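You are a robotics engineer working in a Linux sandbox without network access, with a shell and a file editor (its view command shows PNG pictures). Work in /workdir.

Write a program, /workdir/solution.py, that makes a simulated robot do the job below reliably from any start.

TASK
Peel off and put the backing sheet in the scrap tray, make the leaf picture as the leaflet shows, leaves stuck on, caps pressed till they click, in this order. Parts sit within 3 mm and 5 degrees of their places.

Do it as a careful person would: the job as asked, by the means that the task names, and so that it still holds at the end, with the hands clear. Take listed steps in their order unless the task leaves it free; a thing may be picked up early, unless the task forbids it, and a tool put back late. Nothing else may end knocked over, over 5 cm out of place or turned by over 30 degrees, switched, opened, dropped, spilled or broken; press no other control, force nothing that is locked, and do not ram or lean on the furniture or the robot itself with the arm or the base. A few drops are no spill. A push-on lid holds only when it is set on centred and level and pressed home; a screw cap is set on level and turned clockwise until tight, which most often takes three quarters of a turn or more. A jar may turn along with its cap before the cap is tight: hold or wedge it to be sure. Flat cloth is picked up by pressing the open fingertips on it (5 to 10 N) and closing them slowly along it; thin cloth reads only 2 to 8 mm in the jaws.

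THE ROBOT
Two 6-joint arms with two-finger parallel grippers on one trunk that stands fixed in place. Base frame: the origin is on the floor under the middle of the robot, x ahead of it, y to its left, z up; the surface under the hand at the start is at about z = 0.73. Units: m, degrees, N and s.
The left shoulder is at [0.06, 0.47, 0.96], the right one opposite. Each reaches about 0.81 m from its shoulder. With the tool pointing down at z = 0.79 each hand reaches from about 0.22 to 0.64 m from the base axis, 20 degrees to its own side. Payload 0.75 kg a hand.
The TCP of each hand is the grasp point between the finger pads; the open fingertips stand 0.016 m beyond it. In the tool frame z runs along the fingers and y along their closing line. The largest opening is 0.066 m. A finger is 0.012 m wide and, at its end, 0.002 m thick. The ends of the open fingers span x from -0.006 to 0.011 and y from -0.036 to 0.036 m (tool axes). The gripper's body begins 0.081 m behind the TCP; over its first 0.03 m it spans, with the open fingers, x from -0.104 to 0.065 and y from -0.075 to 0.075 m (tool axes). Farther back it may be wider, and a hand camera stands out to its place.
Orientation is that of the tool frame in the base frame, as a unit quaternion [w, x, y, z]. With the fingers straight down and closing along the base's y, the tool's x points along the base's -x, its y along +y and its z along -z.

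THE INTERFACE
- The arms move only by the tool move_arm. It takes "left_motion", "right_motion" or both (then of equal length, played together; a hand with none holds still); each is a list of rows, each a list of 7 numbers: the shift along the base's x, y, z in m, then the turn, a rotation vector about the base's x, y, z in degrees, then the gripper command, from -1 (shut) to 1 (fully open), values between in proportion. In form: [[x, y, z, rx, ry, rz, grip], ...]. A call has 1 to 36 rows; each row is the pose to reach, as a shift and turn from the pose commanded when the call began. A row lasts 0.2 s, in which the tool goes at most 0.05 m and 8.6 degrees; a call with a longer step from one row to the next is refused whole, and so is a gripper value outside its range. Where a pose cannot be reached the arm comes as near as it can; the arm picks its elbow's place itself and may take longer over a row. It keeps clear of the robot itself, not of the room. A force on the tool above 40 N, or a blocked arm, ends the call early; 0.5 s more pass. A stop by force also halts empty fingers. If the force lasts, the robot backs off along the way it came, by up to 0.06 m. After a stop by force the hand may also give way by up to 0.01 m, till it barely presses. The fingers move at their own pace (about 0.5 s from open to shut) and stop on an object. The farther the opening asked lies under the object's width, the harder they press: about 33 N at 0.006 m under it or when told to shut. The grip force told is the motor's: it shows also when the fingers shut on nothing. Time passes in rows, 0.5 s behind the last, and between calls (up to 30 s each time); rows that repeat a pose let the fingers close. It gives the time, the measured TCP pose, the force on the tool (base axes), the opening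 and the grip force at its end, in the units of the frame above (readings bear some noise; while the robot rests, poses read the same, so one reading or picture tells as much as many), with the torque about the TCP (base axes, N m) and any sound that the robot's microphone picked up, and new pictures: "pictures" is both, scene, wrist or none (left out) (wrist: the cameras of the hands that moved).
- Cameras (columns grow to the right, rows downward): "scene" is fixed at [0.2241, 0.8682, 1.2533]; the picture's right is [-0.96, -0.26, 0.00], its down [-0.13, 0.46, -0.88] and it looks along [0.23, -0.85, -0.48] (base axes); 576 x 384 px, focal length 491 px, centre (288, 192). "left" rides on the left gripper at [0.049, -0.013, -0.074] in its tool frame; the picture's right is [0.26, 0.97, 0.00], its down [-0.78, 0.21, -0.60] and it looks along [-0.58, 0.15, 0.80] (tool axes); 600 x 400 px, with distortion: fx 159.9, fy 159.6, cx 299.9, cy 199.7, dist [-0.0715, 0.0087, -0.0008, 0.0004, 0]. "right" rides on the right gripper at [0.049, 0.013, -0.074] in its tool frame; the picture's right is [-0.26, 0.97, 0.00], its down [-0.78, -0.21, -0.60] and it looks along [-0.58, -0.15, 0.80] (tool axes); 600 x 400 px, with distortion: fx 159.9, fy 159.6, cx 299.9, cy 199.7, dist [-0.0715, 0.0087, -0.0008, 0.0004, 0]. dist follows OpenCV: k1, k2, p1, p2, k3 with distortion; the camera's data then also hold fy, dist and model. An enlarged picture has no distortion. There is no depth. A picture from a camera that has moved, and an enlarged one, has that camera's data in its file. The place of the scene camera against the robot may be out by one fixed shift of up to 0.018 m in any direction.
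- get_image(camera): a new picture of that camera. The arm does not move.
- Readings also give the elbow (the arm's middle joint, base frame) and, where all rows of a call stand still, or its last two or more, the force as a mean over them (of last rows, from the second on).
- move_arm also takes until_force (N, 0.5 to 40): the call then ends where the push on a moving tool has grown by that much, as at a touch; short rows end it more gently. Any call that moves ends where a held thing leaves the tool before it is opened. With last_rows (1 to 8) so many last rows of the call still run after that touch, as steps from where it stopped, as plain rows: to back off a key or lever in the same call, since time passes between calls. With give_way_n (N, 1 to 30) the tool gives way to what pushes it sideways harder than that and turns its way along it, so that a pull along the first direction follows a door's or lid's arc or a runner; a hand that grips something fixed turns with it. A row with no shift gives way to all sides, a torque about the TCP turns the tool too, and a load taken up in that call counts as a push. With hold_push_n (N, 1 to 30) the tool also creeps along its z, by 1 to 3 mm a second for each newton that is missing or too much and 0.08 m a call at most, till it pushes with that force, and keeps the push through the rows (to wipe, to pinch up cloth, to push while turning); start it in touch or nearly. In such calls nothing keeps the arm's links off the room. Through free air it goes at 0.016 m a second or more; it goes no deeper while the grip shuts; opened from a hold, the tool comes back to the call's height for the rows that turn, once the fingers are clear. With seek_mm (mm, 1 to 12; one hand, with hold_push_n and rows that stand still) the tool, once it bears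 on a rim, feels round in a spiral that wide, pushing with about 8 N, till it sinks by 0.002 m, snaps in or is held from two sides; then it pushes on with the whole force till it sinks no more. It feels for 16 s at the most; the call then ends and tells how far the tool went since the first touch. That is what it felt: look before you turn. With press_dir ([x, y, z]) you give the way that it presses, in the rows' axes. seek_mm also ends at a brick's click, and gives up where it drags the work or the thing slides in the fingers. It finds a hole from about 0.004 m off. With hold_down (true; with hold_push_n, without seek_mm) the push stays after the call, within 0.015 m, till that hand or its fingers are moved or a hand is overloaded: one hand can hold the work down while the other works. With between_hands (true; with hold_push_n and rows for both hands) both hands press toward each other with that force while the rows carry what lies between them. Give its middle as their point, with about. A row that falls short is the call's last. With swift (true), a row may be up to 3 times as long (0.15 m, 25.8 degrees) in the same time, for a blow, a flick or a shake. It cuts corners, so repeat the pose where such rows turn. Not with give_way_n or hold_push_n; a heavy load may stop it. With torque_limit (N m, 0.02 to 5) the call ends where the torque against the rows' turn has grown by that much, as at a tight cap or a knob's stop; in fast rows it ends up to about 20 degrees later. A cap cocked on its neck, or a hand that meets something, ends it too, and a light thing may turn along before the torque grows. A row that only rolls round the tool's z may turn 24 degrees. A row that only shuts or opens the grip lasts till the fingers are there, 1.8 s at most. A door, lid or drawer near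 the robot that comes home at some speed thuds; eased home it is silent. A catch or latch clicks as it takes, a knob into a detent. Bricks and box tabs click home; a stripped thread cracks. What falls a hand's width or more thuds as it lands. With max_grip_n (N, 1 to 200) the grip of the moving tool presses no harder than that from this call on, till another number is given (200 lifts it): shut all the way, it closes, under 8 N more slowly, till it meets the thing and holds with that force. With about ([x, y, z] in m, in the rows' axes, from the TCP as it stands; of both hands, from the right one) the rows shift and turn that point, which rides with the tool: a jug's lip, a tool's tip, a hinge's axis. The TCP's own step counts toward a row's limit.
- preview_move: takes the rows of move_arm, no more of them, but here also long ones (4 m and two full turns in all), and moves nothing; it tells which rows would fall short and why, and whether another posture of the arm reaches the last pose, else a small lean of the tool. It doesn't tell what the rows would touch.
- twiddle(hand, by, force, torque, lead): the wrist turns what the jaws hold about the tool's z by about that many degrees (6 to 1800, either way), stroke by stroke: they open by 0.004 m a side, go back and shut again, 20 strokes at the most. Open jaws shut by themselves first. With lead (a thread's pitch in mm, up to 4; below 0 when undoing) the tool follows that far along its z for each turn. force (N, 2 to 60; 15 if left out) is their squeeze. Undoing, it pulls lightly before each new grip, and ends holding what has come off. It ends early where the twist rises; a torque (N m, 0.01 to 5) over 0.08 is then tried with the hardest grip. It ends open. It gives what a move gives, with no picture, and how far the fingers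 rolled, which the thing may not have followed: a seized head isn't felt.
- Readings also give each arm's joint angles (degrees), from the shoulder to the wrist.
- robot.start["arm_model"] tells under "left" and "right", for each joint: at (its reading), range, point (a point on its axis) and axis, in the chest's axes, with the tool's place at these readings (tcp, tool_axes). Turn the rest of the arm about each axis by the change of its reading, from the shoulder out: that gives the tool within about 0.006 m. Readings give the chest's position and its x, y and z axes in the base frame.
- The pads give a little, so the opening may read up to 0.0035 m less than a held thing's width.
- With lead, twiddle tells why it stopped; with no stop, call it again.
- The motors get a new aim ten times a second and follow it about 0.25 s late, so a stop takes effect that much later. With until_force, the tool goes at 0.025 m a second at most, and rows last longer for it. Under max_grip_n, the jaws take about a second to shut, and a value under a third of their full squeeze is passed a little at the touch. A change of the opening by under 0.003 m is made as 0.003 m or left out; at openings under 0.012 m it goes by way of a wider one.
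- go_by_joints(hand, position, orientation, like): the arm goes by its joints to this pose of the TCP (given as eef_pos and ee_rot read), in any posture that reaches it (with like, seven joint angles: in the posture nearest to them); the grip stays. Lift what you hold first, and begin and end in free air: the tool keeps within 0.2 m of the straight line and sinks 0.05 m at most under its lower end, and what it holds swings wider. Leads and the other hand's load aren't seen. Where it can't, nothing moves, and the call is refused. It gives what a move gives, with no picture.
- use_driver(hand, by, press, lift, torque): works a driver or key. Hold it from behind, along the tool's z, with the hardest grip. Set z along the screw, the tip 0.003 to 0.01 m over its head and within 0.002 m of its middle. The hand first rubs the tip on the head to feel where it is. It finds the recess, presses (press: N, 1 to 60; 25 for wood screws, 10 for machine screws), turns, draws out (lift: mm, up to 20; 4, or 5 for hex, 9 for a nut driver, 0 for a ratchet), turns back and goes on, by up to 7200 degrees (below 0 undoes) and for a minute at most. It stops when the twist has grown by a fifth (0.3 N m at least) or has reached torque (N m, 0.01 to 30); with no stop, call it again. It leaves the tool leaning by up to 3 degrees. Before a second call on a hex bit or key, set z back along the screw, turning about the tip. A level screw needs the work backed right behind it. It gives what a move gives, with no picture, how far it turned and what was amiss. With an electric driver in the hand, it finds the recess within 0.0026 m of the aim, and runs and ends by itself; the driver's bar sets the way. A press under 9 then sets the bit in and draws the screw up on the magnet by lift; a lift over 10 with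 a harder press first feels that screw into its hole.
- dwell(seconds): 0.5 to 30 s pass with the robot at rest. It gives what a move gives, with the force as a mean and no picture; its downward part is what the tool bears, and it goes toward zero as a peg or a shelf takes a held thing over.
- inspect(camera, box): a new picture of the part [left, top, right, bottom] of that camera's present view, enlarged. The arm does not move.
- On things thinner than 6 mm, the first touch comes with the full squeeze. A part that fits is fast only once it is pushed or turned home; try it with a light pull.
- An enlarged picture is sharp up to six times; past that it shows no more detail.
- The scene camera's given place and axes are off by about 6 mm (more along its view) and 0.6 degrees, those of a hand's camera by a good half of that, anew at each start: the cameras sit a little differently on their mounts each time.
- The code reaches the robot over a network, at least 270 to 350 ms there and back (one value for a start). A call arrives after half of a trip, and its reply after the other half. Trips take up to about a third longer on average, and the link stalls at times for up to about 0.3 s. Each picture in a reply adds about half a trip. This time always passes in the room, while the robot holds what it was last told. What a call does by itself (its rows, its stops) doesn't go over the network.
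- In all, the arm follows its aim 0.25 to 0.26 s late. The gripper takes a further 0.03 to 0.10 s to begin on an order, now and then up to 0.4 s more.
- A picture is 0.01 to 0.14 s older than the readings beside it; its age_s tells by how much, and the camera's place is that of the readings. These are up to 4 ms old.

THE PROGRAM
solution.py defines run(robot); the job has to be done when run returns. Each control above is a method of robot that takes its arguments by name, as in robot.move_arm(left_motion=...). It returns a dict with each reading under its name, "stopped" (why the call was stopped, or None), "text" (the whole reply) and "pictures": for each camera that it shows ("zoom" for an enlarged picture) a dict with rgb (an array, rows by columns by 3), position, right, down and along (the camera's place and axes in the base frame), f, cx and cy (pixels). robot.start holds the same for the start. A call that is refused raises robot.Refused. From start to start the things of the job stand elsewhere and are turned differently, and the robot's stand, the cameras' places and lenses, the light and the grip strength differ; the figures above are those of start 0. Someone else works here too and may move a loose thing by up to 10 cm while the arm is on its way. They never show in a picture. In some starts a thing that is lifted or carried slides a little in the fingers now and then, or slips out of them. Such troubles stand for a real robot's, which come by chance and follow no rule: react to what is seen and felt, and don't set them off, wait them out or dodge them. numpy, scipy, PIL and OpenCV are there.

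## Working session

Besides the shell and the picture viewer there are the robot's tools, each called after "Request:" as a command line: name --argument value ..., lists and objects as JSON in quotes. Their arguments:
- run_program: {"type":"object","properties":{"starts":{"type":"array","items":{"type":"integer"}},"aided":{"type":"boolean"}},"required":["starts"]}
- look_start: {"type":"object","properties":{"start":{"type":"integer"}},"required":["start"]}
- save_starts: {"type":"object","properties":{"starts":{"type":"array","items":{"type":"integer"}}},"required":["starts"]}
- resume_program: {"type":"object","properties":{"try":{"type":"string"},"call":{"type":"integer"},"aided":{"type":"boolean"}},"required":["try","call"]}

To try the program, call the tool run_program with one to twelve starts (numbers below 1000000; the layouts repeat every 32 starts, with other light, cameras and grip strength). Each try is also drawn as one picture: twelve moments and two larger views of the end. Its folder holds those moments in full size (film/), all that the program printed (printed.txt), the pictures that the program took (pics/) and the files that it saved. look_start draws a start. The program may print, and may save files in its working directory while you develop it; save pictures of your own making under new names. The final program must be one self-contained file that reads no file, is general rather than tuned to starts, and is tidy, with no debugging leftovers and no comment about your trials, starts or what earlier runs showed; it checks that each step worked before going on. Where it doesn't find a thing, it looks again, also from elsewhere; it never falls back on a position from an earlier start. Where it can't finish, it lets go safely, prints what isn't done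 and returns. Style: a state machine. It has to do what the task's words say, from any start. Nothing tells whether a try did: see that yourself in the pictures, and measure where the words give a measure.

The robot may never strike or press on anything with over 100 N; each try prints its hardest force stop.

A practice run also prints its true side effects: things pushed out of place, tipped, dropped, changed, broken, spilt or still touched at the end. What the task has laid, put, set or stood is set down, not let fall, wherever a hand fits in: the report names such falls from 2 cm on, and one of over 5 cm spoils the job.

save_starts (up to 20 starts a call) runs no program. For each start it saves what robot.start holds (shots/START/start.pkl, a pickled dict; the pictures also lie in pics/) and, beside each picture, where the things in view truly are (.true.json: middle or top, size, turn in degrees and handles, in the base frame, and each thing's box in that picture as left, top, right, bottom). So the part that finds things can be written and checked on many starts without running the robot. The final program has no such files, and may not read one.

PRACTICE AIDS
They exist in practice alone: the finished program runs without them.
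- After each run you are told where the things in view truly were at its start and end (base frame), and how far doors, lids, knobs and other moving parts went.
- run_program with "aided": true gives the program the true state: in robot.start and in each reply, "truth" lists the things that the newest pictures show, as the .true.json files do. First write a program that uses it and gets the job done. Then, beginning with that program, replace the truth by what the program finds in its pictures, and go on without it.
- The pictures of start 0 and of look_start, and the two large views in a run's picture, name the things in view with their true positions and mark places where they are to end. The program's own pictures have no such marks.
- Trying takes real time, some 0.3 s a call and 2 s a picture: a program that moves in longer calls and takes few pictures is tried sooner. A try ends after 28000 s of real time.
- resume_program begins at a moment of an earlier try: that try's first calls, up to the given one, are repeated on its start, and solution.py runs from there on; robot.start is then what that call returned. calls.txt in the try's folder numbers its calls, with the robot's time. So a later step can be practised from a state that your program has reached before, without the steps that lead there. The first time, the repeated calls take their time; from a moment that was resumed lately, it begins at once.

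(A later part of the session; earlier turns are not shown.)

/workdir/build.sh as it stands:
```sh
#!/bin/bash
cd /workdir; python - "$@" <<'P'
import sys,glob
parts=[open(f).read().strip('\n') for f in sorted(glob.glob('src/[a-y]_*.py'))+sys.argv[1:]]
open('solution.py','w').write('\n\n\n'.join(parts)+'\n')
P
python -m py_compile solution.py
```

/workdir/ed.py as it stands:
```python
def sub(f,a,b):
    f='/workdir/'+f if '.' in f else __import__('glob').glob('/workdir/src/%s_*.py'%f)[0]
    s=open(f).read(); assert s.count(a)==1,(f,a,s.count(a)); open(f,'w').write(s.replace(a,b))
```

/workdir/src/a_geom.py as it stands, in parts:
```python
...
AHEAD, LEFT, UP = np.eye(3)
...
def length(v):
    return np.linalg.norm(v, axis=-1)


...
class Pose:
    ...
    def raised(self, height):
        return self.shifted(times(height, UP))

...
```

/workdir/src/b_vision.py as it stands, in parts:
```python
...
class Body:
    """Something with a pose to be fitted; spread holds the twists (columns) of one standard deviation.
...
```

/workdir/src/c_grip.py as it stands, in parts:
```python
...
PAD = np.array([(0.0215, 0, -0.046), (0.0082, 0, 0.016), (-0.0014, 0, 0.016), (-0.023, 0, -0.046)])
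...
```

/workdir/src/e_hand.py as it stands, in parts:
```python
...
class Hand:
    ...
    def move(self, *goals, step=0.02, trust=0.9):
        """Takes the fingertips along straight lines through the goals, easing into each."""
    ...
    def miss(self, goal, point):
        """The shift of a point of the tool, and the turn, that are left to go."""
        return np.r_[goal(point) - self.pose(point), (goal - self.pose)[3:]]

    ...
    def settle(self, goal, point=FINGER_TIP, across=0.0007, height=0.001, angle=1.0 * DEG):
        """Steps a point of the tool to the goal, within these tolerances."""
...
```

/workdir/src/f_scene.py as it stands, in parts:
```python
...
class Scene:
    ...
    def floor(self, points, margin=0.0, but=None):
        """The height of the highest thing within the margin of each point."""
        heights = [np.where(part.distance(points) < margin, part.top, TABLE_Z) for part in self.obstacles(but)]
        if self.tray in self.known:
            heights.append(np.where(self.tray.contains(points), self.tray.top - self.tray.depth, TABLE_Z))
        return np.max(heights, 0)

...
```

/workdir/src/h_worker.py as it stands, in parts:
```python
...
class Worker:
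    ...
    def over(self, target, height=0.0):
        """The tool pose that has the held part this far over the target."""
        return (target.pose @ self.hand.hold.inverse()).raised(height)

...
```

```bash
cd /workdir; python - <<'E'
from ed import sub
sub('e', """        for _ in range(12):
            if length(self.miss(goal, point) / weights) < 1:
                return
""", """        for count in range(12):
            if length(self.miss(goal, point) / weights) < 1:
                return
            if count > 2 and self.miss(goal, point)[2] < -0.0045:
                break
""")
sub('e', '''"""Steps a point of the tool to the goal, within these tolerances."""''', '''"""Steps a point of the tool to the goal, within these tolerances; gives up early if it bears on something."""''')
sub('h', """    def carry(self, target):""", """    def landing(self, target, height):
        \"\"\"The same, but if the part has slid up between the fingertips, it is their height that counts.\"\"\"
        tool = self.over(target)
        tips = tool(np.vstack([PAD[1:3] + side * LEFT * self.hand.gap / 2 for side in (1, -1)]))
        return tool.raised(height + max(np.max(self.scene.floor(tips) - tips[:, 2]), 0))

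    def carry(self, target):""")
sub('h', """                hand.move(self.over(target, height + 0.002))
            hand.settle(self.over(target, height), hand.hold.p, across=0.0008, height=0.001 + height / 5)
        hand.settle(self.over(target, 0.0004), hand.hold.p""", """                hand.move(self.landing(target, height + 0.002))
            hand.settle(self.landing(target, height), hand.hold.p, across=0.0008, height=0.001 + height / 5)
        hand.settle(self.landing(target, 0.0004), hand.hold.p""")
sub('h', """                hand.move(self.over(Body(self.origin), 0.003))
                hand.settle(self.over(Body(self.origin), 0.002), hand""", """                hand.move(self.landing(Body(self.origin), 0.003))
                hand.settle(self.landing(Body(self.origin), 0.002), hand""")
sub('i', "> (0.6 if self.tries[leaf] < 3 else 0.9):", "> min(0.4 + 0.12 * self.tries[leaf], 0.9):")
E
cat src/a_geom.py
```

```text
"""Makes the leaf picture: backing sheet to the tray, four leaves, the frame and four corner caps.

The hand cameras do all the seeing. Models of the parts are fitted to the edges in their pictures, together
with the errors of the arm that carries the camera, in a frame that is tied to the mat on the work board."""

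from collections import Counter, namedtuple
from enum import Enum, auto
from functools import partial
from itertools import permutations, product

import cv2
import numpy as np
from scipy.ndimage import gaussian_filter, gaussian_filter1d, maximum_filter, uniform_filter
from scipy.spatial.transform import Rotation

MM = 0.001
DEG = np.pi / 180
AHEAD, LEFT, UP = np.eye(3)


class Setback(Exception):
    """A step didn't work."""


# ---------------------------------------------------------------- geometry

def turn(vector):
    """Rotation matrices of rotation vectors (radians)."""
    return Rotation.from_rotvec(np.reshape(vector, (-1, 3))).as_matrix().reshape(*np.shape(vector), 3)


def turn_of(matrix):
    return Rotation.from_matrix(matrix).as_rotvec()


def times(amounts, vector):
    return np.asarray(amounts, float)[..., None] * vector


def turned(matrix, vector):
    return np.einsum("...ij,...j->...i", matrix, vector)


def length(v):
    return np.linalg.norm(v, axis=-1)


def unit(v):
    return times(1 / np.maximum(length(v), 1e-12), v)


def wrap(angle, period=2 * np.pi):
    return (angle + period / 2) % period - period / 2


def bearing(v):
    return np.arctan2(v[..., 1], v[..., 0])


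def along(angle):
    return times(np.cos(angle), AHEAD) + times(np.sin(angle), LEFT)


def lattice(xs, ys, z=0.0):
    return np.stack(np.broadcast_arrays(np.reshape(xs, (-1, 1)), ys, z), -1)


def lowest(costs):
    """The index of the least value in an array."""
    return np.unravel_index(np.argmin(costs), np.shape(costs))


class Pose:
    """A place and an orientation, or an array of them; a @ b composes, pose(points) transforms."""

    def __init__(self, p=(0, 0, 0), R=np.eye(3)):
        self.shape = np.broadcast_shapes(np.shape(p)[:-1], np.shape(R)[:-2])
        self.p = np.broadcast_to(np.asarray(p, float), (*self.shape, 3)).copy()
        self.R = np.broadcast_to(R, (*self.shape, 3, 3)).copy()

    @staticmethod
    def flat(point, yaw=0.0):
        return Pose(point, turn(times(yaw, UP)))

    def __getitem__(self, index):
        index = index if isinstance(index, tuple) else (index,)
        return Pose(self.p[(*index, slice(None))], self.R[(*index, slice(None), slice(None))])

    def __matmul__(self, other):
        return Pose(self(other.p), self.R @ other.R)

    def __call__(self, points):
        return turned(self.R, points) + self.p

    def __sub__(self, other):
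        """The shift and turn, in outer axes, that bring other here."""
        return np.r_[self.p - other.p, turn_of(self.R @ other.R.T)]

    def listed(self):
        return Pose(self.p.reshape(-1, 3), self.R.reshape(-1, 3, 3))

    def inverse(self):
        return Pose(-self.R.T @ self.p, self.R.T)

    def moved(self, twist):
        return Pose(self.p + twist[:3], turn(twist[3:]) @ self.R)

    def shifted(self, shift):
        return Pose(self.p + shift, self.R)

    def raised(self, height):
        return self.shifted(times(height, UP))

    def levelled(self, z):
        return Pose.flat(np.r_[self.p[:2], z], self.yaw)

    @property
    def yaw(self):
        return bearing(self.R[..., 0])

    @property
    def lean(self):
        """Angle between the z axis and the vertical."""
        return np.arccos(np.clip(self.R[..., 2, 2], -1, 1))


# ---------------------------------------------------------------- the arm

SHOULDER = {"left": np.array([0.06, 0.47, 0.96]), "right": np.array([0.06, -0.47, 0.96])}
UPPER_ARM = np.array([0.06, 0.0, 0.3])
FOREARM = 0.3
HAND_LENGTH = 0.1998
POINTING_DOWN = np.diag([-1.0, 1.0, -1.0])


def tool_axes(heading, tilt=0.0):
    """Fingers down, closing line level, then leaning by tilt toward heading."""
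    return turn(times(heading, UP)) @ turn(times(tilt, -LEFT)) @ POINTING_DOWN


def heading_of(tool):
    return bearing(np.cross(tool.R[..., 1], UP))


def tilt_of(tool):
    return np.arctan2((tool.R[..., 2] * along(heading_of(tool))).sum(-1), -tool.R[..., 2, 2])


def joints_of(side, tool):
    """Waist, shoulder, elbow and the three wrist angles that give a tool pose."""
    wrist = tool.p - HAND_LENGTH * tool.R[..., 2] - SHOULDER[side]
    upper = length(UPPER_ARM)
    span = np.clip(length(wrist), 0.05, upper + FOREARM - 1e-7)
    line = np.arctan2(length(wrist[..., :2]), wrist[..., 2])
    at_shoulder = np.arccos((upper ** 2 + span ** 2 - FOREARM ** 2) / (2 * upper * span))
    forearm = line + np.arccos((FOREARM ** 2 + span ** 2 - upper ** 2) / (2 * FOREARM * span))
    shoulder = line - at_shoulder - np.arctan2(UPPER_ARM[0], UPPER_ARM[2])
    m = turn(times(forearm, -LEFT)) @ turn(times(bearing(wrist), -UP)) @ tool.R
    return np.stack([bearing(wrist), shoulder, forearm - shoulder, bearing(m[..., 2]),
                     np.arccos(np.clip(m[..., 2, 2], -1, 1)), np.arctan2(m[..., 2, 1], -m[..., 2, 0])], -1)


def chain_of(side, joints):
    """Tool pose at these joint angles, and the twist of the tool (rows) per radian of each joint (columns)."""
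    links = (0 * UP, UPPER_ARM, FOREARM * UP, 0 * UP, 0 * UP, HAND_LENGTH * UP)
    point, axes, hinges = SHOULDER[side], np.eye(3), []
    for angle, axis, link in zip(np.moveaxis(joints, -1, 0), (UP, LEFT, LEFT, UP, LEFT, UP), links):
        axes = axes @ turn(times(angle, axis))
        hinges.append((point, axes @ axis))
        point = point + axes @ link
    return Pose(point, axes), np.stack([np.concatenate([np.cross(a, point - p), a], -1) for p, a in hinges], -1)
```

```bash
cd /workdir; ./build.sh dbg.py; df -h . | tail -1; du -sh runs
```

```text
/dev/vda        252G  8.4G   73G  11% /
6.4G	runs
```

Request:
run_program --starts '[91,94,95,96,97,100,102,106,108,120,121,125]'

```text
start 91: the program ran to its end; ended at 947 s after 722 calls; force stops 0; side effects: none; picture: runs/045_start91/film.png
truly, at the start (base frame, m): backing sheet middle [0.51, 0.022, 0.761], turned -90.0 degrees; scrap tray top [0.51, -0.223, 0.743], turned -90.0 degrees; inked leaf middle [0.34, 0.067, 0.75], turned -102.0 degrees; inked leaf middle [0.34, 0.157, 0.75], turned -75.0 degrees; inked leaf middle [0.34, -0.113, 0.75], turned -82.0 degrees; inked leaf middle [0.34, -0.023, 0.75], turned -110.0 degrees; window frame middle [0.51, 0.272, 0.743], turned -88.0 degrees; corner cap middle [0.32, 0.336, 0.745], turned 103.0 degrees; corner cap middle [0.382, 0.256, 0.745], turned -157.0 degrees; corner cap middle [0.261, 0.1, 0.736], turned 32.0 degrees; corner cap middle [0.334, -0.332, 0.745], turned 153.0 degrees; picture work board middle [0.45, 0.022, 0.738], turned -90.0 degrees; scrap tray middle [0.51, -0.223, 0.749], turned -90.0 degrees; foil panel middle [0.51, 0.022, 0.751], turned -90.0 degrees
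truly, at the end (base frame, m): backing sheet middle [0.51, -0.224, 0.758], turned -90.0 degrees; scrap tray top [0.51, -0.223, 0.743], turned -90.0 degrees; inked leaf middle [0.552, 0.062, 0.749], turned -65.0 degrees; inked leaf middle [0.55, -0.019, 0.749], turned -115.0 degrees; inked leaf middle [0.469, 0.062, 0.749], turned -51.0 degrees; inked leaf middle [0.47, -0.019, 0.749], turned -125.0 degrees; window frame middle [0.51, 0.022, 0.75], turned -90.0 degrees; corner cap middle [0.427, 0.104, 0.76], turned 90.0 degrees; corner cap middle [0.594, -0.061, 0.76], turned 111.0 degrees; corner cap middle [0.593, 0.105, 0.76], turned 129.0 degrees; corner cap middle [0.428, -0.062, 0.76], turned 160.0 degrees; scrap tray middle [0.51, -0.223, 0.749], turned -90.0 degrees
Setback: the green leaf doesn't show at its place
The leaf picture is finished.

start 94: the program ran to its end; ended at 981 s after 684 calls; force stops 0; side effects: none; picture: runs/045_start94/film.png
truly, at the start (base frame, m): backing sheet middle [0.51, -0.028, 0.761], turned -90.0 degrees; scrap tray top [0.51, -0.273, 0.743], turned -90.0 degrees; inked leaf middle [0.34, 0.017, 0.75], turned -102.0 degrees; inked leaf middle [0.34, 0.107, 0.75], turned -75.0 degrees; inked leaf middle [0.34, -0.163, 0.75], turned -82.0 degrees; inked leaf middle [0.34, -0.073, 0.75], turned -110.0 degrees; window frame middle [0.51, 0.222, 0.743], turned -88.0 degrees; corner cap middle [0.291, 0.224, 0.745], turned 15.0 degrees; corner cap middle [0.261, 0.174, 0.736], turned -99.0 degrees; corner cap middle [0.33, -0.361, 0.745], turned 47.0 degrees; corner cap middle [0.382, -0.311, 0.745], turned 0.0 degrees; picture work board middle [0.45, -0.028, 0.738], turned -90.0 degrees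; foil panel middle [0.51, -0.028, 0.751], turned -90.0 degrees; scrap tray middle [0.51, -0.273, 0.749], turned -90.0 degrees; leaf pane middle [0.446, 0.458, 0.739], turned 0.0 degrees
truly, at the end (base frame, m): backing sheet middle [0.507, -0.277, 0.758], turned -89.0 degrees; scrap tray top [0.51, -0.273, 0.743], turned -90.0 degrees; inked leaf middle [0.551, 0.012, 0.749], turned -65.0 degrees; inked leaf middle [0.55, -0.07, 0.749], turned -114.0 degrees; inked leaf middle [0.469, 0.012, 0.749], turned -50.0 degrees; inked leaf middle [0.47, -0.068, 0.749], turned -125.0 degrees; window frame middle [0.51, -0.028, 0.75], turned -90.0 degrees; corner cap middle [0.594, 0.055, 0.76], turned -69.0 degrees; corner cap middle [0.428, 0.055, 0.76], turned -106.0 degrees; corner cap middle [0.428, -0.111, 0.76], turned 79.0 degrees; corner cap middle [0.594, -0.111, 0.76], turned 103.0 degrees; leaf pane middle [0.446, 0.458, 0.739], turned 0.0 degrees; leaf pane middle [0.444, 0.542, 0.739], turned -94.0 degrees; leaf pane middle [0.552, 0.446, 0.739], turned 144.0 degrees; leaf pane middle [0.545, 0.524, 0.739], turned 38.0 degrees; scrap tray middle [0.51, -0.273, 0.749], turned -90.0 degrees
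Setback: the cap isn't where it was
The leaf picture is finished.

start 95: the program ran to its end; ended at 870 s after 643 calls; force stops 0; side effects: none; picture: runs/045_start95/film.png
truly, at the start (base frame, m): backing sheet middle [0.51, 0.022, 0.761], turned -90.0 degrees; scrap tray top [0.51, -0.223, 0.743], turned -90.0 degrees; inked leaf middle [0.34, 0.067, 0.75], turned -102.0 degrees; inked leaf middle [0.34, 0.157, 0.75], turned -75.0 degrees; inked leaf middle [0.34, -0.113, 0.75], turned -82.0 degrees; inked leaf middle [0.34, -0.023, 0.75], turned -110.0 degrees; window frame middle [0.51, 0.272, 0.743], turned -88.0 degrees; corner cap middle [0.349, 0.361, 0.745], turned 97.0 degrees; corner cap middle [0.296, 0.262, 0.745], turned -166.0 degrees; corner cap middle [0.302, -0.3, 0.745], turned 167.0 degrees; corner cap middle [0.359, -0.294, 0.745], turned 73.0 degrees; picture work board middle [0.45, 0.022, 0.738], turned -90.0 degrees; scrap tray middle [0.51, -0.223, 0.749], turned -90.0 degrees; foil panel middle [0.51, 0.022, 0.751], turned -90.0 degrees
truly, at the end (base frame, m): backing sheet middle [0.508, -0.225, 0.758], turned -89.0 degrees; scrap tray top [0.51, -0.223, 0.743], turned -90.0 degrees; inked leaf middle [0.552, 0.063, 0.749], turned -65.0 degrees; inked leaf middle [0.551, -0.019, 0.749], turned -116.0 degrees; inked leaf middle [0.47, 0.064, 0.749], turned -51.0 degrees; inked leaf middle [0.469, -0.018, 0.749], turned -125.0 degrees; window frame middle [0.511, 0.021, 0.75], turned -90.0 degrees; corner cap middle [0.594, 0.105, 0.76], turned 134.0 degrees; corner cap middle [0.428, 0.105, 0.76], turned -167.0 degrees; corner cap middle [0.427, -0.061, 0.76], turned 75.0 degrees; corner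 cap middle [0.593, -0.061, 0.76], turned 171.0 degrees; leaf pane middle [0.446, 0.508, 0.739], turned 0.0 degrees; leaf pane middle [0.443, 0.592, 0.739], turned -94.0 degrees; leaf pane middle [0.551, 0.497, 0.739], turned 144.0 degrees; leaf pane middle [0.545, 0.574, 0.739], turned 38.0 degrees; scrap tray middle [0.51, -0.223, 0.749], turned -90.0 degrees
Setback: the left arm was stopped: stopped in row 4 (left hand): the held thing left the tool; the commanded pose is now the measured one
The leaf picture is finished.

start 96: the program ran to its end; ended at 1031 s after 730 calls; force stops 0; side effects: none; picture: runs/045_start96/film.png
truly, at the start (base frame, m): backing sheet middle [0.56, 0.072, 0.761], turned -90.0 degrees; scrap tray top [0.56, -0.173, 0.743], turned -90.0 degrees; inked leaf middle [0.39, 0.117, 0.75], turned -102.0 degrees; inked leaf middle [0.39, 0.207, 0.75], turned -75.0 degrees; inked leaf middle [0.39, -0.063, 0.75], turned -82.0 degrees; inked leaf middle [0.39, 0.027, 0.75], turned -110.0 degrees; window frame middle [0.56, 0.322, 0.743], turned -88.0 degrees; corner cap middle [0.423, 0.286, 0.745], turned -113.0 degrees; corner cap middle [0.312, 0.375, 0.736], turned 9.0 degrees; corner cap middle [0.39, -0.188, 0.745], turned -23.0 degrees; corner cap middle [0.334, -0.277, 0.745], turned 160.0 degrees; picture work board middle [0.5, 0.072, 0.738], turned -90.0 degrees; foil panel middle [0.56, 0.072, 0.751], turned -90.0 degrees; scrap tray middle [0.56, -0.173, 0.749], turned -90.0 degrees
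truly, at the end (base frame, m): backing sheet middle [0.559, -0.175, 0.758], turned -90.0 degrees; scrap tray top [0.56, -0.173, 0.743], turned -90.0 degrees; inked leaf middle [0.602, 0.114, 0.749], turned -65.0 degrees; inked leaf middle [0.601, 0.032, 0.749], turned -115.0 degrees; inked leaf middle [0.52, 0.114, 0.749], turned -50.0 degrees; inked leaf middle [0.519, 0.032, 0.749], turned -125.0 degrees; window frame middle [0.561, 0.073, 0.75], turned -90.0 degrees; corner cap middle [0.643, 0.156, 0.76], turned -166.0 degrees; corner cap middle [0.477, 0.156, 0.76], turned -13.0 degrees; corner cap middle [0.478, -0.01, 0.76], turned 65.0 degrees; corner cap middle [0.644, -0.01, 0.76], turned -164.0 degrees; leaf pane middle [0.496, 0.558, 0.739], turned 0.0 degrees; leaf pane middle [0.494, 0.642, 0.739], turned -94.0 degrees; leaf pane middle [0.602, 0.546, 0.739], turned 144.0 degrees; scrap tray middle [0.56, -0.173, 0.749], turned -90.0 degrees; leaf pane middle [0.595, 0.624, 0.739], turned 38.0 degrees
Setback: the left hand doesn't get where it should
Setback: the left hand doesn't get where it should
The leaf picture is finished.

start 97: the program ran to its end; ended at 761 s after 409 calls; force stops 0; side effects: none; picture: runs/045_start97/film.png
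truly, at the start (base frame, m): backing sheet middle [0.51, 0.022, 0.761], turned -90.0 degrees; scrap tray top [0.51, -0.223, 0.743], turned -90.0 degrees; inked leaf middle [0.34, 0.067, 0.75], turned -102.0 degrees; inked leaf middle [0.34, 0.157, 0.75], turned -75.0 degrees; inked leaf middle [0.34, -0.113, 0.75], turned -82.0 degrees; inked leaf middle [0.34, -0.023, 0.75], turned -110.0 degrees; window frame middle [0.51, 0.272, 0.743], turned -88.0 degrees; corner cap middle [0.296, 0.395, 0.736], turned 39.0 degrees; corner cap middle [0.282, 0.346, 0.745], turned 40.0 degrees; corner cap middle [0.282, -0.037, 0.745], turned -29.0 degrees; corner cap middle [0.386, -0.296, 0.745], turned 148.0 degrees; picture work board middle [0.45, 0.022, 0.738], turned -90.0 degrees; scrap tray middle [0.51, -0.223, 0.749], turned -90.0 degrees; foil panel middle [0.51, 0.022, 0.751], turned -90.0 degrees; leaf pane middle [0.446, 0.508, 0.739], turned 0.0 degrees
truly, at the end (base frame, m): backing sheet middle [0.51, 0.022, 0.761], turned -90.0 degrees; inked leaf middle [0.34, 0.067, 0.75], turned -102.0 degrees; inked leaf middle [0.34, 0.157, 0.75], turned -75.0 degrees; inked leaf middle [0.34, -0.113, 0.75], turned -82.0 degrees; inked leaf middle [0.34, -0.023, 0.75], turned -110.0 degrees; window frame middle [0.51, 0.272, 0.743], turned -88.0 degrees; corner cap middle [0.296, 0.395, 0.736], turned 39.0 degrees; corner cap middle [0.282, 0.346, 0.745], turned 40.0 degrees; corner cap middle [0.282, -0.037, 0.745], turned -29.0 degrees; corner cap middle [0.386, -0.296, 0.745], turned 148.0 degrees; leaf pane middle [0.446, 0.508, 0.739], turned 0.0 degrees; leaf pane middle [0.444, 0.592, 0.739], turned -94.0 degrees; leaf pane middle [0.552, 0.496, 0.739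], turned 144.0 degrees; leaf pane middle [0.545, 0.574, 0.739], turned 38.0 degrees; scrap tray middle [0.51, -0.223, 0.749], turned -90.0 degrees
Setback: the left camera doesn't make out the fingertips
Setback: the left camera doesn't make out the fingertips
Setback: the left camera doesn't make out the fingertips
Setback: the left camera doesn't make out the fingertips
Setback: the left camera doesn't make out the fingertips
Setback: the left camera doesn't make out the fingertips
Setback: the left camera doesn't make out the fingertips
Setback: the left camera doesn't make out the fingertips
Setback: the left camera doesn't make out the fingertips
Setback: the left camera doesn't make out the fingertips
Setback: the left camera doesn't make out the fingertips
Setback: the left camera doesn't make out the fingertips
Not done: backing sheet, red leaf, green leaf, orange leaf, purple leaf, frame, cap, cap, cap, cap.

start 100: the program ran to its end; ended at 1475 s after 1046 calls; force stops 0; side effects: none; picture: runs/045_start100/film.png
truly, at the start (base frame, m): backing sheet middle [0.51, 0.072, 0.761], turned -90.0 degrees; scrap tray top [0.51, -0.173, 0.743], turned -90.0 degrees; inked leaf middle [0.34, 0.117, 0.75], turned -102.0 degrees; inked leaf middle [0.34, 0.207, 0.75], turned -75.0 degrees; inked leaf middle [0.34, -0.063, 0.75], turned -82.0 degrees; inked leaf middle [0.34, 0.027, 0.75], turned -110.0 degrees; window frame middle [0.51, 0.322, 0.743], turned -88.0 degrees; corner cap middle [0.368, 0.451, 0.736], turned 170.0 degrees; corner cap middle [0.261, 0.036, 0.736], turned -138.0 degrees; corner cap middle [0.29, -0.169, 0.745], turned -153.0 degrees; corner cap middle [0.263, -0.034, 0.737], turned 96.0 degrees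; scrap tray middle [0.51, -0.173, 0.749], turned -90.0 degrees; picture work board middle [0.45, 0.072, 0.738], turned -90.0 degrees; foil panel middle [0.51, 0.072, 0.751], turned -90.0 degrees; leaf pane middle [0.446, 0.558, 0.739], turned 0.0 degrees
truly, at the end (base frame, m): backing sheet middle [0.509, -0.175, 0.758], turned -90.0 degrees; scrap tray top [0.51, -0.173, 0.743], turned -90.0 degrees; inked leaf middle [0.552, 0.113, 0.749], turned -65.0 degrees; inked leaf middle [0.552, 0.031, 0.749], turned -116.0 degrees; inked leaf middle [0.47, 0.112, 0.749], turned -50.0 degrees; inked leaf middle [0.469, 0.031, 0.749], turned -124.0 degrees; window frame middle [0.511, 0.071, 0.75], turned -90.0 degrees; corner cap middle [0.594, -0.012, 0.76], turned -57.0 degrees; corner cap middle [0.428, 0.154, 0.76], turned -141.0 degrees; corner cap middle [0.594, 0.154, 0.76], turned -105.0 degrees; corner cap middle [0.428, -0.012, 0.76], turned -83.0 degrees; leaf pane middle [0.446, 0.558, 0.739], turned 0.0 degrees; leaf pane middle [0.444, 0.642, 0.739], turned -94.0 degrees; leaf pane middle [0.552, 0.546, 0.739], turned 144.0 degrees; scrap tray middle [0.51, -0.173, 0.749], turned -90.0 degrees; leaf pane middle [0.545, 0.624, 0.739], turned 38.0 degrees
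Setback: the green leaf lies off its place
Setback: the left arm was stopped: stopped in row 1 (left hand): the held thing left the tool; the commanded pose is now the measured one
Setback: the cap isn't where it was
Setback: the cap isn't where it was
Setback: the left hand doesn't get where it should
The leaf picture is finished.

start 102: the program ran to its end; ended at 1203 s after 879 calls; force stops 0; side effects: none; picture: runs/045_start102/film.png
truly, at the start (base frame, m): backing sheet middle [0.51, 0.022, 0.761], turned -90.0 degrees; scrap tray top [0.51, -0.223, 0.743], turned -90.0 degrees; inked leaf middle [0.34, 0.067, 0.75], turned -102.0 degrees; inked leaf middle [0.34, 0.157, 0.75], turned -75.0 degrees; inked leaf middle [0.34, -0.113, 0.75], turned -82.0 degrees; inked leaf middle [0.34, -0.023, 0.75], turned -110.0 degrees; window frame middle [0.51, 0.272, 0.743], turned -88.0 degrees; corner cap middle [0.334, 0.213, 0.745], turned -77.0 degrees; corner cap middle [0.261, 0.114, 0.737], turned 83.0 degrees; corner cap middle [0.262, -0.044, 0.736], turned 180.0 degrees; corner cap middle [0.287, -0.221, 0.745], turned 76.0 degrees; picture work board middle [0.45, 0.022, 0.738], turned -90.0 degrees; scrap tray middle [0.51, -0.223, 0.749], turned -90.0 degrees; foil panel middle [0.51, 0.022, 0.751], turned -90.0 degrees
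truly, at the end (base frame, m): backing sheet middle [0.51, -0.225, 0.758], turned -90.0 degrees; inked leaf middle [0.55, 0.064, 0.749], turned -65.0 degrees; inked leaf middle [0.551, -0.018, 0.749], turned -115.0 degrees; inked leaf middle [0.469, 0.064, 0.749], turned -51.0 degrees; inked leaf middle [0.47, -0.018, 0.749], turned -125.0 degrees; window frame middle [0.51, 0.022, 0.75], turned -90.0 degrees; corner cap middle [0.428, 0.105, 0.76], turned -74.0 degrees; corner cap middle [0.594, 0.106, 0.76], turned 55.0 degrees; corner cap middle [0.594, -0.06, 0.76], turned 82.0 degrees; corner cap middle [0.428, -0.061, 0.76], turned 8.0 degrees; leaf pane middle [0.444, 0.592, 0.739], turned -94.0 degrees; leaf pane middle [0.545, 0.574, 0.739], turned 38.0 degrees; scrap tray middle [0.51, -0.223, 0.749], turned -90.0 degrees; leaf pane middle [0.671, 0.512, 0.74], turned 86.0 degrees
Setback: the red leaf lies off its place
Setback: the fingers missed the green leaf
The leaf picture is finished.

start 106: the program ran to its end; ended at 1471 s after 979 calls; force stops 0; side effects: none; picture: runs/045_start106/film.png
truly, at the start (base frame, m): backing sheet middle [0.61, 0.072, 0.761], turned -90.0 degrees; scrap tray top [0.61, -0.173, 0.743], turned -90.0 degrees; inked leaf middle [0.44, 0.117, 0.75], turned -102.0 degrees; inked leaf middle [0.44, 0.207, 0.75], turned -75.0 degrees; inked leaf middle [0.44, -0.063, 0.75], turned -82.0 degrees; inked leaf middle [0.44, 0.027, 0.75], turned -110.0 degrees; window frame middle [0.62, 0.332, 0.743], turned -177.0 degrees; corner cap middle [0.452, 0.389, 0.745], turned 22.0 degrees; corner cap middle [0.36, 0.102, 0.736], turned -4.0 degrees; corner cap middle [0.391, -0.247, 0.745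], turned -68.0 degrees; corner cap middle [0.45, -0.157, 0.745], turned -111.0 degrees; picture work board middle [0.55, 0.072, 0.738], turned -90.0 degrees; foil panel middle [0.61, 0.072, 0.751], turned -90.0 degrees; scrap tray middle [0.61, -0.173, 0.749], turned -90.0 degrees; leaf pane middle [0.546, 0.558, 0.739], turned 0.0 degrees
truly, at the end (base frame, m): backing sheet middle [0.607, -0.176, 0.758], turned -90.0 degrees; scrap tray top [0.61, -0.173, 0.743], turned -90.0 degrees; inked leaf middle [0.65, 0.113, 0.749], turned -65.0 degrees; inked leaf middle [0.65, 0.032, 0.749], turned -115.0 degrees; inked leaf middle [0.568, 0.112, 0.749], turned -50.0 degrees; inked leaf middle [0.569, 0.031, 0.749], turned -124.0 degrees; window frame middle [0.609, 0.072, 0.75], turned 180.0 degrees; corner cap middle [0.692, -0.011, 0.76], turned -89.0 degrees; corner cap middle [0.526, 0.154, 0.76], turned -23.0 degrees; corner cap middle [0.692, 0.155, 0.76], turned -40.0 degrees; corner cap middle [0.526, -0.012, 0.76], turned -30.0 degrees; leaf pane middle [0.546, 0.558, 0.739], turned 0.0 degrees; leaf pane middle [0.544, 0.642, 0.739], turned -94.0 degrees
Setback: the left arm was stopped: stopped in row 7 (left hand): the held thing left the tool; the commanded pose is now the measured one
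Setback: the cap lies otherwise than it seemed
Setback: the cap lies otherwise than it seemed
Setback: the cap lies otherwise than it seemed
Setback: the cap lies otherwise than it seemed
Setback: the cap lies otherwise than it seemed
Setback: the cap lies otherwise than it seemed
Setback: the cap lies otherwise than it seemed
Setback: the cap lies otherwise than it seemed
Setback: the cap lies otherwise than it seemed
Setback: the cap lies otherwise than it seemed
Setback: the cap lies otherwise than it seemed
The leaf picture is finished.

start 108: the program ran to its end; ended at 955 s after 700 calls; force stops 0; side effects: none; picture: runs/045_start108/film.png
truly, at the start (base frame, m): backing sheet middle [0.46, 0.072, 0.761], turned -90.0 degrees; scrap tray top [0.46, -0.173, 0.743], turned -90.0 degrees; inked leaf middle [0.29, 0.117, 0.75], turned -102.0 degrees; inked leaf middle [0.29, 0.207, 0.75], turned -75.0 degrees; inked leaf middle [0.29, -0.063, 0.75], turned -82.0 degrees; inked leaf middle [0.29, 0.027, 0.75], turned -110.0 degrees; window frame middle [0.46, 0.322, 0.743], turned -88.0 degrees; corner cap middle [0.21, 0.247, 0.736], turned 37.0 degrees; corner cap middle [0.294, 0.398, 0.745], turned -142.0 degrees; corner cap middle [0.216, -0.24, 0.739], turned -33.0 degrees; corner cap middle [0.27, -0.2, 0.745], turned 33.0 degrees; scrap tray middle [0.46, -0.173, 0.749], turned -90.0 degrees; picture work board middle [0.4, 0.072, 0.738], turned -90.0 degrees; leaf pane middle [0.502, 0.546, 0.739], turned 144.0 degrees; leaf pane middle [0.396, 0.558, 0.739], turned 0.0 degrees; foil panel middle [0.46, 0.072, 0.751], turned -90.0 degrees
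truly, at the end (base frame, m): backing sheet middle [0.459, -0.174, 0.758], turned -90.0 degrees; scrap tray top [0.46, -0.173, 0.743], turned -90.0 degrees; inked leaf middle [0.501, 0.112, 0.749], turned -65.0 degrees; inked leaf middle [0.501, 0.031, 0.749], turned -116.0 degrees; inked leaf middle [0.419, 0.113, 0.749], turned -51.0 degrees; inked leaf middle [0.419, 0.031, 0.749], turned -125.0 degrees; window frame middle [0.46, 0.072, 0.75], turned -90.0 degrees; corner cap middle [0.378, 0.155, 0.76], turned 38.0 degrees; corner cap middle [0.544, 0.154, 0.76], turned -161.0 degrees; corner cap middle [0.542, -0.012, 0.76], turned 6.0 degrees; corner cap middle [0.376, -0.011, 0.76], turned 14.0 degrees; leaf pane middle [0.396, 0.558, 0.739], turned 0.0 degrees; leaf pane middle [0.394, 0.642, 0.739], turned -94.0 degrees; leaf pane middle [0.502, 0.546, 0.739], turned 144.0 degrees; leaf pane middle [0.495, 0.624, 0.739], turned 38.0 degrees; scrap tray middle [0.46, -0.173, 0.749], turned -90.0 degrees
Setback: the cap lies otherwise than it seemed
Setback: the cap lies otherwise than it seemed
Setback: the cap lies otherwise than it seemed
Setback: the cap lies otherwise than it seemed
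Setback: the panel doesn't show where it was
The leaf picture is finished.

start 120: the program ran to its end; ended at 954 s after 684 calls; force stops 0; side effects: none; picture: runs/045_start120/film.png
truly, at the start (base frame, m): backing sheet middle [0.51, -0.078, 0.761], turned -90.0 degrees; scrap tray top [0.51, -0.323, 0.743], turned -90.0 degrees; inked leaf middle [0.34, -0.033, 0.75], turned -102.0 degrees; inked leaf middle [0.34, 0.057, 0.75], turned -75.0 degrees; inked leaf middle [0.34, -0.213, 0.75], turned -82.0 degrees; inked leaf middle [0.34, -0.123, 0.75], turned -110.0 degrees; window frame middle [0.51, 0.172, 0.743], turned -88.0 degrees; corner cap middle [0.262, 0.019, 0.736], turned 79.0 degrees; corner cap middle [0.33, 0.163, 0.745], turned -56.0 degrees; corner cap middle [0.381, -0.278, 0.745], turned -22.0 degrees; corner cap middle [0.296, -0.403, 0.745], turned 19.0 degrees; picture work board middle [0.45, -0.078, 0.738], turned -90.0 degrees; foil panel middle [0.51, -0.078, 0.751], turned -90.0 degrees; scrap tray middle [0.51, -0.323, 0.749], turned -90.0 degrees
truly, at the end (base frame, m): backing sheet middle [0.51, -0.323, 0.758], turned -90.0 degrees; scrap tray top [0.51, -0.323, 0.743], turned -90.0 degrees; inked leaf middle [0.551, -0.037, 0.749], turned -65.0 degrees; inked leaf middle [0.551, -0.119, 0.749], turned -115.0 degrees; inked leaf middle [0.47, -0.036, 0.749], turned -50.0 degrees; inked leaf middle [0.47, -0.118, 0.749], turned -125.0 degrees; window frame middle [0.51, -0.077, 0.75], turned -90.0 degrees; corner cap middle [0.428, 0.006, 0.76], turned 109.0 degrees; corner cap middle [0.594, 0.006, 0.76], turned -128.0 degrees; corner cap middle [0.594, -0.16, 0.76], turned -70.0 degrees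; corner cap middle [0.428, -0.16, 0.76], turned 39.0 degrees; scrap tray middle [0.51, -0.323, 0.749], turned -90.0 degrees
Setback: the right arm was stopped: stopped in row 4 (right hand): the held thing left the tool; the commanded pose is now the measured one
The leaf picture is finished.

start 121: the program ran to its end; ended at 1006 s after 725 calls; force stops 0; side effects: none; picture: runs/045_start121/film.png
truly, at the start (base frame, m): backing sheet middle [0.56, -0.078, 0.761], turned -90.0 degrees; scrap tray top [0.56, -0.323, 0.743], turned -90.0 degrees; inked leaf middle [0.39, -0.033, 0.75], turned -102.0 degrees; inked leaf middle [0.39, 0.057, 0.75], turned -75.0 degrees; inked leaf middle [0.39, -0.213, 0.75], turned -82.0 degrees; inked leaf middle [0.39, -0.123, 0.75], turned -110.0 degrees; window frame middle [0.56, 0.172, 0.743], turned -88.0 degrees; corner cap middle [0.36, 0.154, 0.745], turned -3.0 degrees; corner cap middle [0.414, 0.183, 0.745], turned 13.0 degrees; corner cap middle [0.354, -0.422, 0.745], turned 17.0 degrees; corner cap middle [0.428, -0.408, 0.745], turned -2.0 degrees; scrap tray middle [0.56, -0.323, 0.749], turned -90.0 degrees; picture work board middle [0.5, -0.078, 0.738], turned -90.0 degrees; foil panel middle [0.56, -0.078, 0.751], turned -90.0 degrees
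truly, at the end (base frame, m): backing sheet middle [0.558, -0.325, 0.758], turned -90.0 degrees; scrap tray top [0.56, -0.323, 0.743], turned -90.0 degrees; inked leaf middle [0.6, -0.037, 0.749], turned -66.0 degrees; inked leaf middle [0.6, -0.118, 0.749], turned -115.0 degrees; inked leaf middle [0.518, -0.036, 0.749], turned -50.0 degrees; inked leaf middle [0.519, -0.119, 0.749], turned -125.0 degrees; window frame middle [0.559, -0.078, 0.75], turned -90.0 degrees; corner cap middle [0.477, 0.006, 0.76], turned -4.0 degrees; corner cap middle [0.643, 0.005, 0.76], turned -77.0 degrees; corner cap middle [0.476, -0.16, 0.76], turned 45.0 degrees; corner cap middle [0.642, -0.161, 0.76], turned 106.0 degrees; scrap tray middle [0.56, -0.323, 0.749], turned -90.0 degrees
The leaf picture is finished.

start 125: the program ran to its end; ended at 1043 s after 776 calls; force stops 1, the hardest at 40 N; side effects: none; picture: runs/045_start125/film.png
truly, at the start (base frame, m): backing sheet middle [0.46, -0.028, 0.761], turned -90.0 degrees; scrap tray top [0.46, -0.273, 0.743], turned -90.0 degrees; inked leaf middle [0.29, 0.017, 0.75], turned -102.0 degrees; inked leaf middle [0.29, 0.107, 0.75], turned -75.0 degrees; inked leaf middle [0.29, -0.163, 0.75], turned -82.0 degrees; inked leaf middle [0.29, -0.073, 0.75], turned -110.0 degrees; window frame middle [0.46, 0.222, 0.743], turned -88.0 degrees; corner cap middle [0.216, 0.108, 0.739], turned 63.0 degrees; corner cap middle [0.258, 0.312, 0.745], turned -150.0 degrees; corner cap middle [0.217, -0.178, 0.736], turned -45.0 degrees; corner cap middle [0.317, -0.305, 0.745], turned 83.0 degrees; scrap tray middle [0.46, -0.273, 0.749], turned -90.0 degrees; picture work board middle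 [0.4, -0.028, 0.738], turned -90.0 degrees; foil panel middle [0.46, -0.028, 0.751], turned -90.0 degrees
truly, at the end (base frame, m): backing sheet middle [0.457, -0.274, 0.758], turned -90.0 degrees; scrap tray top [0.46, -0.272, 0.743], turned -90.0 degrees; inked leaf middle [0.501, 0.013, 0.749], turned -65.0 degrees; inked leaf middle [0.5, -0.068, 0.749], turned -115.0 degrees; inked leaf middle [0.42, 0.014, 0.749], turned -51.0 degrees; inked leaf middle [0.419, -0.067, 0.749], turned -125.0 degrees; window frame middle [0.461, -0.026, 0.75], turned -91.0 degrees; corner cap middle [0.544, 0.056, 0.76], turned 40.0 degrees; corner cap middle [0.378, 0.057, 0.76], turned -150.0 degrees; corner cap middle [0.542, -0.11, 0.76], turned -46.0 degrees; corner cap middle [0.377, -0.109, 0.76], turned 103.0 degrees; leaf pane middle [0.502, 0.446, 0.739], turned 144.0 degrees; leaf pane middle [0.495, 0.524, 0.739], turned 38.0 degrees; scrap tray middle [0.46, -0.272, 0.749], turned -90.0 degrees; leaf pane middle [0.621, 0.462, 0.74], turned 86.0 degrees; leaf frame middle [0.51, 0.708, 0.736], turned -90.0 degrees
Setback: the right arm was stopped: stopped in row 1 (right hand): the force on the tool passed its limit at 40 N (the readings are from after the stop); the commanded pose is now the measured one
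The leaf picture is finished.
```

```bash
cd /workdir; ls; wc -l src/*; cat build.sh; cat lg.sh; cat runs/045_start97/out.txt | head -80
```

```text
__pycache__
build.sh
c1.py
c10.py
c11.py
c12.py
c13.py
c14.py
c15.py
c2.py
c3.py
c4.py
c5.py
c6.py
c7.py
c8.py
c9.py
caps.py
dbg.py
ed.py
exp.py
lab.py
lg.sh
old
pics
res.py
runs
shots
solution.py
src
start0
t1.py
t2.py
tab.py
vv.py
  171 src/a_geom.py
  256 src/b_vision.py
   52 src/c_grip.py
  403 src/d_parts.py
  234 src/e_hand.py
  212 src/f_scene.py
  157 src/g_plan.py
  295 src/h_worker.py
  249 src/i_job.py
 2029 total
#!/bin/bash
cd /workdir; python - "$@" <<'P'
import sys,glob
parts=[open(f).read().strip('\n') for f in sorted(glob.glob('src/[a-y]_*.py'))+sys.argv[1:]]
open('solution.py','w').write('\n\n\n'.join(parts)+'\n')
P
python -m py_compile solution.py
#!/bin/bash
grep -v -E " look |nofind" runs/$1/out.txt | cut -c1-${2:-190}
SURVEY c0 tNone 
    calib 0.96 0
      look 2 r [-0.2 -2.1 -1.4  0.1  0.1  0. ] mat0.96/294 pan0.95/255 
    find scrap tray 0.95/108 [  -2. -243.   19.] y0 l0 1.5s
    find frame 0.89/182 [  0. 250.   7.] y2 l0 1.9s
      look 4 r [-1.4 -3.2 -1.2 -0.2  0.4  0.8] mat0.84/163 pan0.84/132 scr0.91/165 fra0.81/124 
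      nofind red leaf  3.9s
      nofind green leaf  4.8s
    find orange leaf 0.66/97 [-170. -135.   13.] y8 l0 5.5s
    find purple leaf 0.74/94 [-170.  -45.   13.] y-20 l0 7.7s
    find cap 0.84/52 [-228.  -59.    5.] y-2 l0 2.5s
      nofind cap  0.1s
      look 6 r [ 4.1 -1.   1.  -0.1 -0.2  0.2] scr0.91/136 ora0.59/120 pur0.43/37 
      nofind red leaf  3.9s
      nofind green leaf  7.7s
    find cap 0.93/53 [-125. -318.    5.] y-2 l0 3.1s
      nofind cap  4.4s
    calib 0.44 7
    calib 0.57 8
    calib 0.56 9
    calib 0.60 10
    calib 0.51 11
!! Setback: the left camera doesn't make out the fingertips
  BACK_OFF c37 t68.2 
SURVEY c38 t70.5 
      look 13 r [-0.1  2.   1.8  0.3  0.1  0. ] mat0.69/283 pan0.75/251 
    find scrap tray 0.98/84 [  -0. -241.   19.] y0 l0 0.9s
      nofind frame  1.3s
      look 15 r [-0.6  0.1  1.   0.1 -0.3  0.1] mat0.92/172 pan0.85/152 scr0.84/122 
      nofind frame  0.7s
      nofind red leaf  4.2s
      nofind green leaf  3.9s
    find orange leaf 0.73/107 [-170. -135.   13.] y8 l0 5.1s
    find purple leaf 0.76/97 [-170.  -45.   13.] y-20 l0 4.8s
    find cap 0.75/50 [-228.  -59.    5.] y-2 l0 1.4s
      nofind cap  0.0s
      look 17 r [ 1.6  0.2 -0.5 -0.5  0.   0.3] mat0.62/28 scr0.83/130 ora0.55/124 pur0.46/27 
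      nofind frame  1.0s
      nofind red leaf  1.5s
      nofind green leaf  3.2s
    find cap 0.91/53 [-124. -317.    5.] y-2 l0 2.6s
      nofind cap  0.9s
    calib 0.46 18
    calib 0.51 19
    calib 0.56 20
    calib 0.57 21
    calib 0.52 22
!! Setback: the left camera doesn't make out the fingertips
  BACK_OFF c71 t132.7 
SURVEY c72 t134.9 
      look 24 r [-0.6  0.1  0.5  0.1  0.2 -0.4] mat0.95/283 pan0.95/252 
    find scrap tray 0.96/88 [  -1. -243.   19.] y0 l0 0.2s
      nofind frame  0.2s
      look 26 r [-0.4 -0.5  0.5  0.2 -0.4 -0.1] mat0.92/159 pan0.84/146 scr0.84/114 
      nofind frame  0.3s
      nofind red leaf  1.7s
      nofind green leaf  1.2s
    find orange leaf 0.73/107 [-169. -135.   13.] y8 l0 3.4s
    find purple leaf 0.73/94 [-170.  -45.   13.] y-20 l0 1.0s
    find cap 0.75/50 [-228.  -58.    5.] y-2 l0 1.1s
      nofind cap  0.0s
      look 28 r [ 1.  -0.7 -0.1 -0.1 -0.3  0.4] scr0.84/131 ora0.58/120 pur0.52/29 
      nofind frame  0.3s
      nofind red leaf  1.0s
      nofind green leaf  1.1s
    find cap 0.93/53 [-123. -317.    5.] y-2 l0 2.5s
      nofind cap  1.1s
    calib 0.52 29
    calib 0.52 30
    calib 0.58 31
    calib 0.56 32
    calib 0.52 33
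!! Setback: the left camera doesn't make out the fingertips
  BACK_OFF c103 t193.1 
SURVEY c104 t195.4 
      look 35 r [-1.  -0.1  2.1 -0.1 -0.  -0.3] mat0.95/283 pan0.95/248 
    find scrap tray 0.97/87 [  -1. -243.   19.] y0 l0 0.2s
      nofind frame  0.3s
      look 37 r [-1.  -0.2  0.1  0.1  0.   0. ] mat0.92/163 pan0.83/153 scr0.82/122 
      nofind frame  0.7s
```

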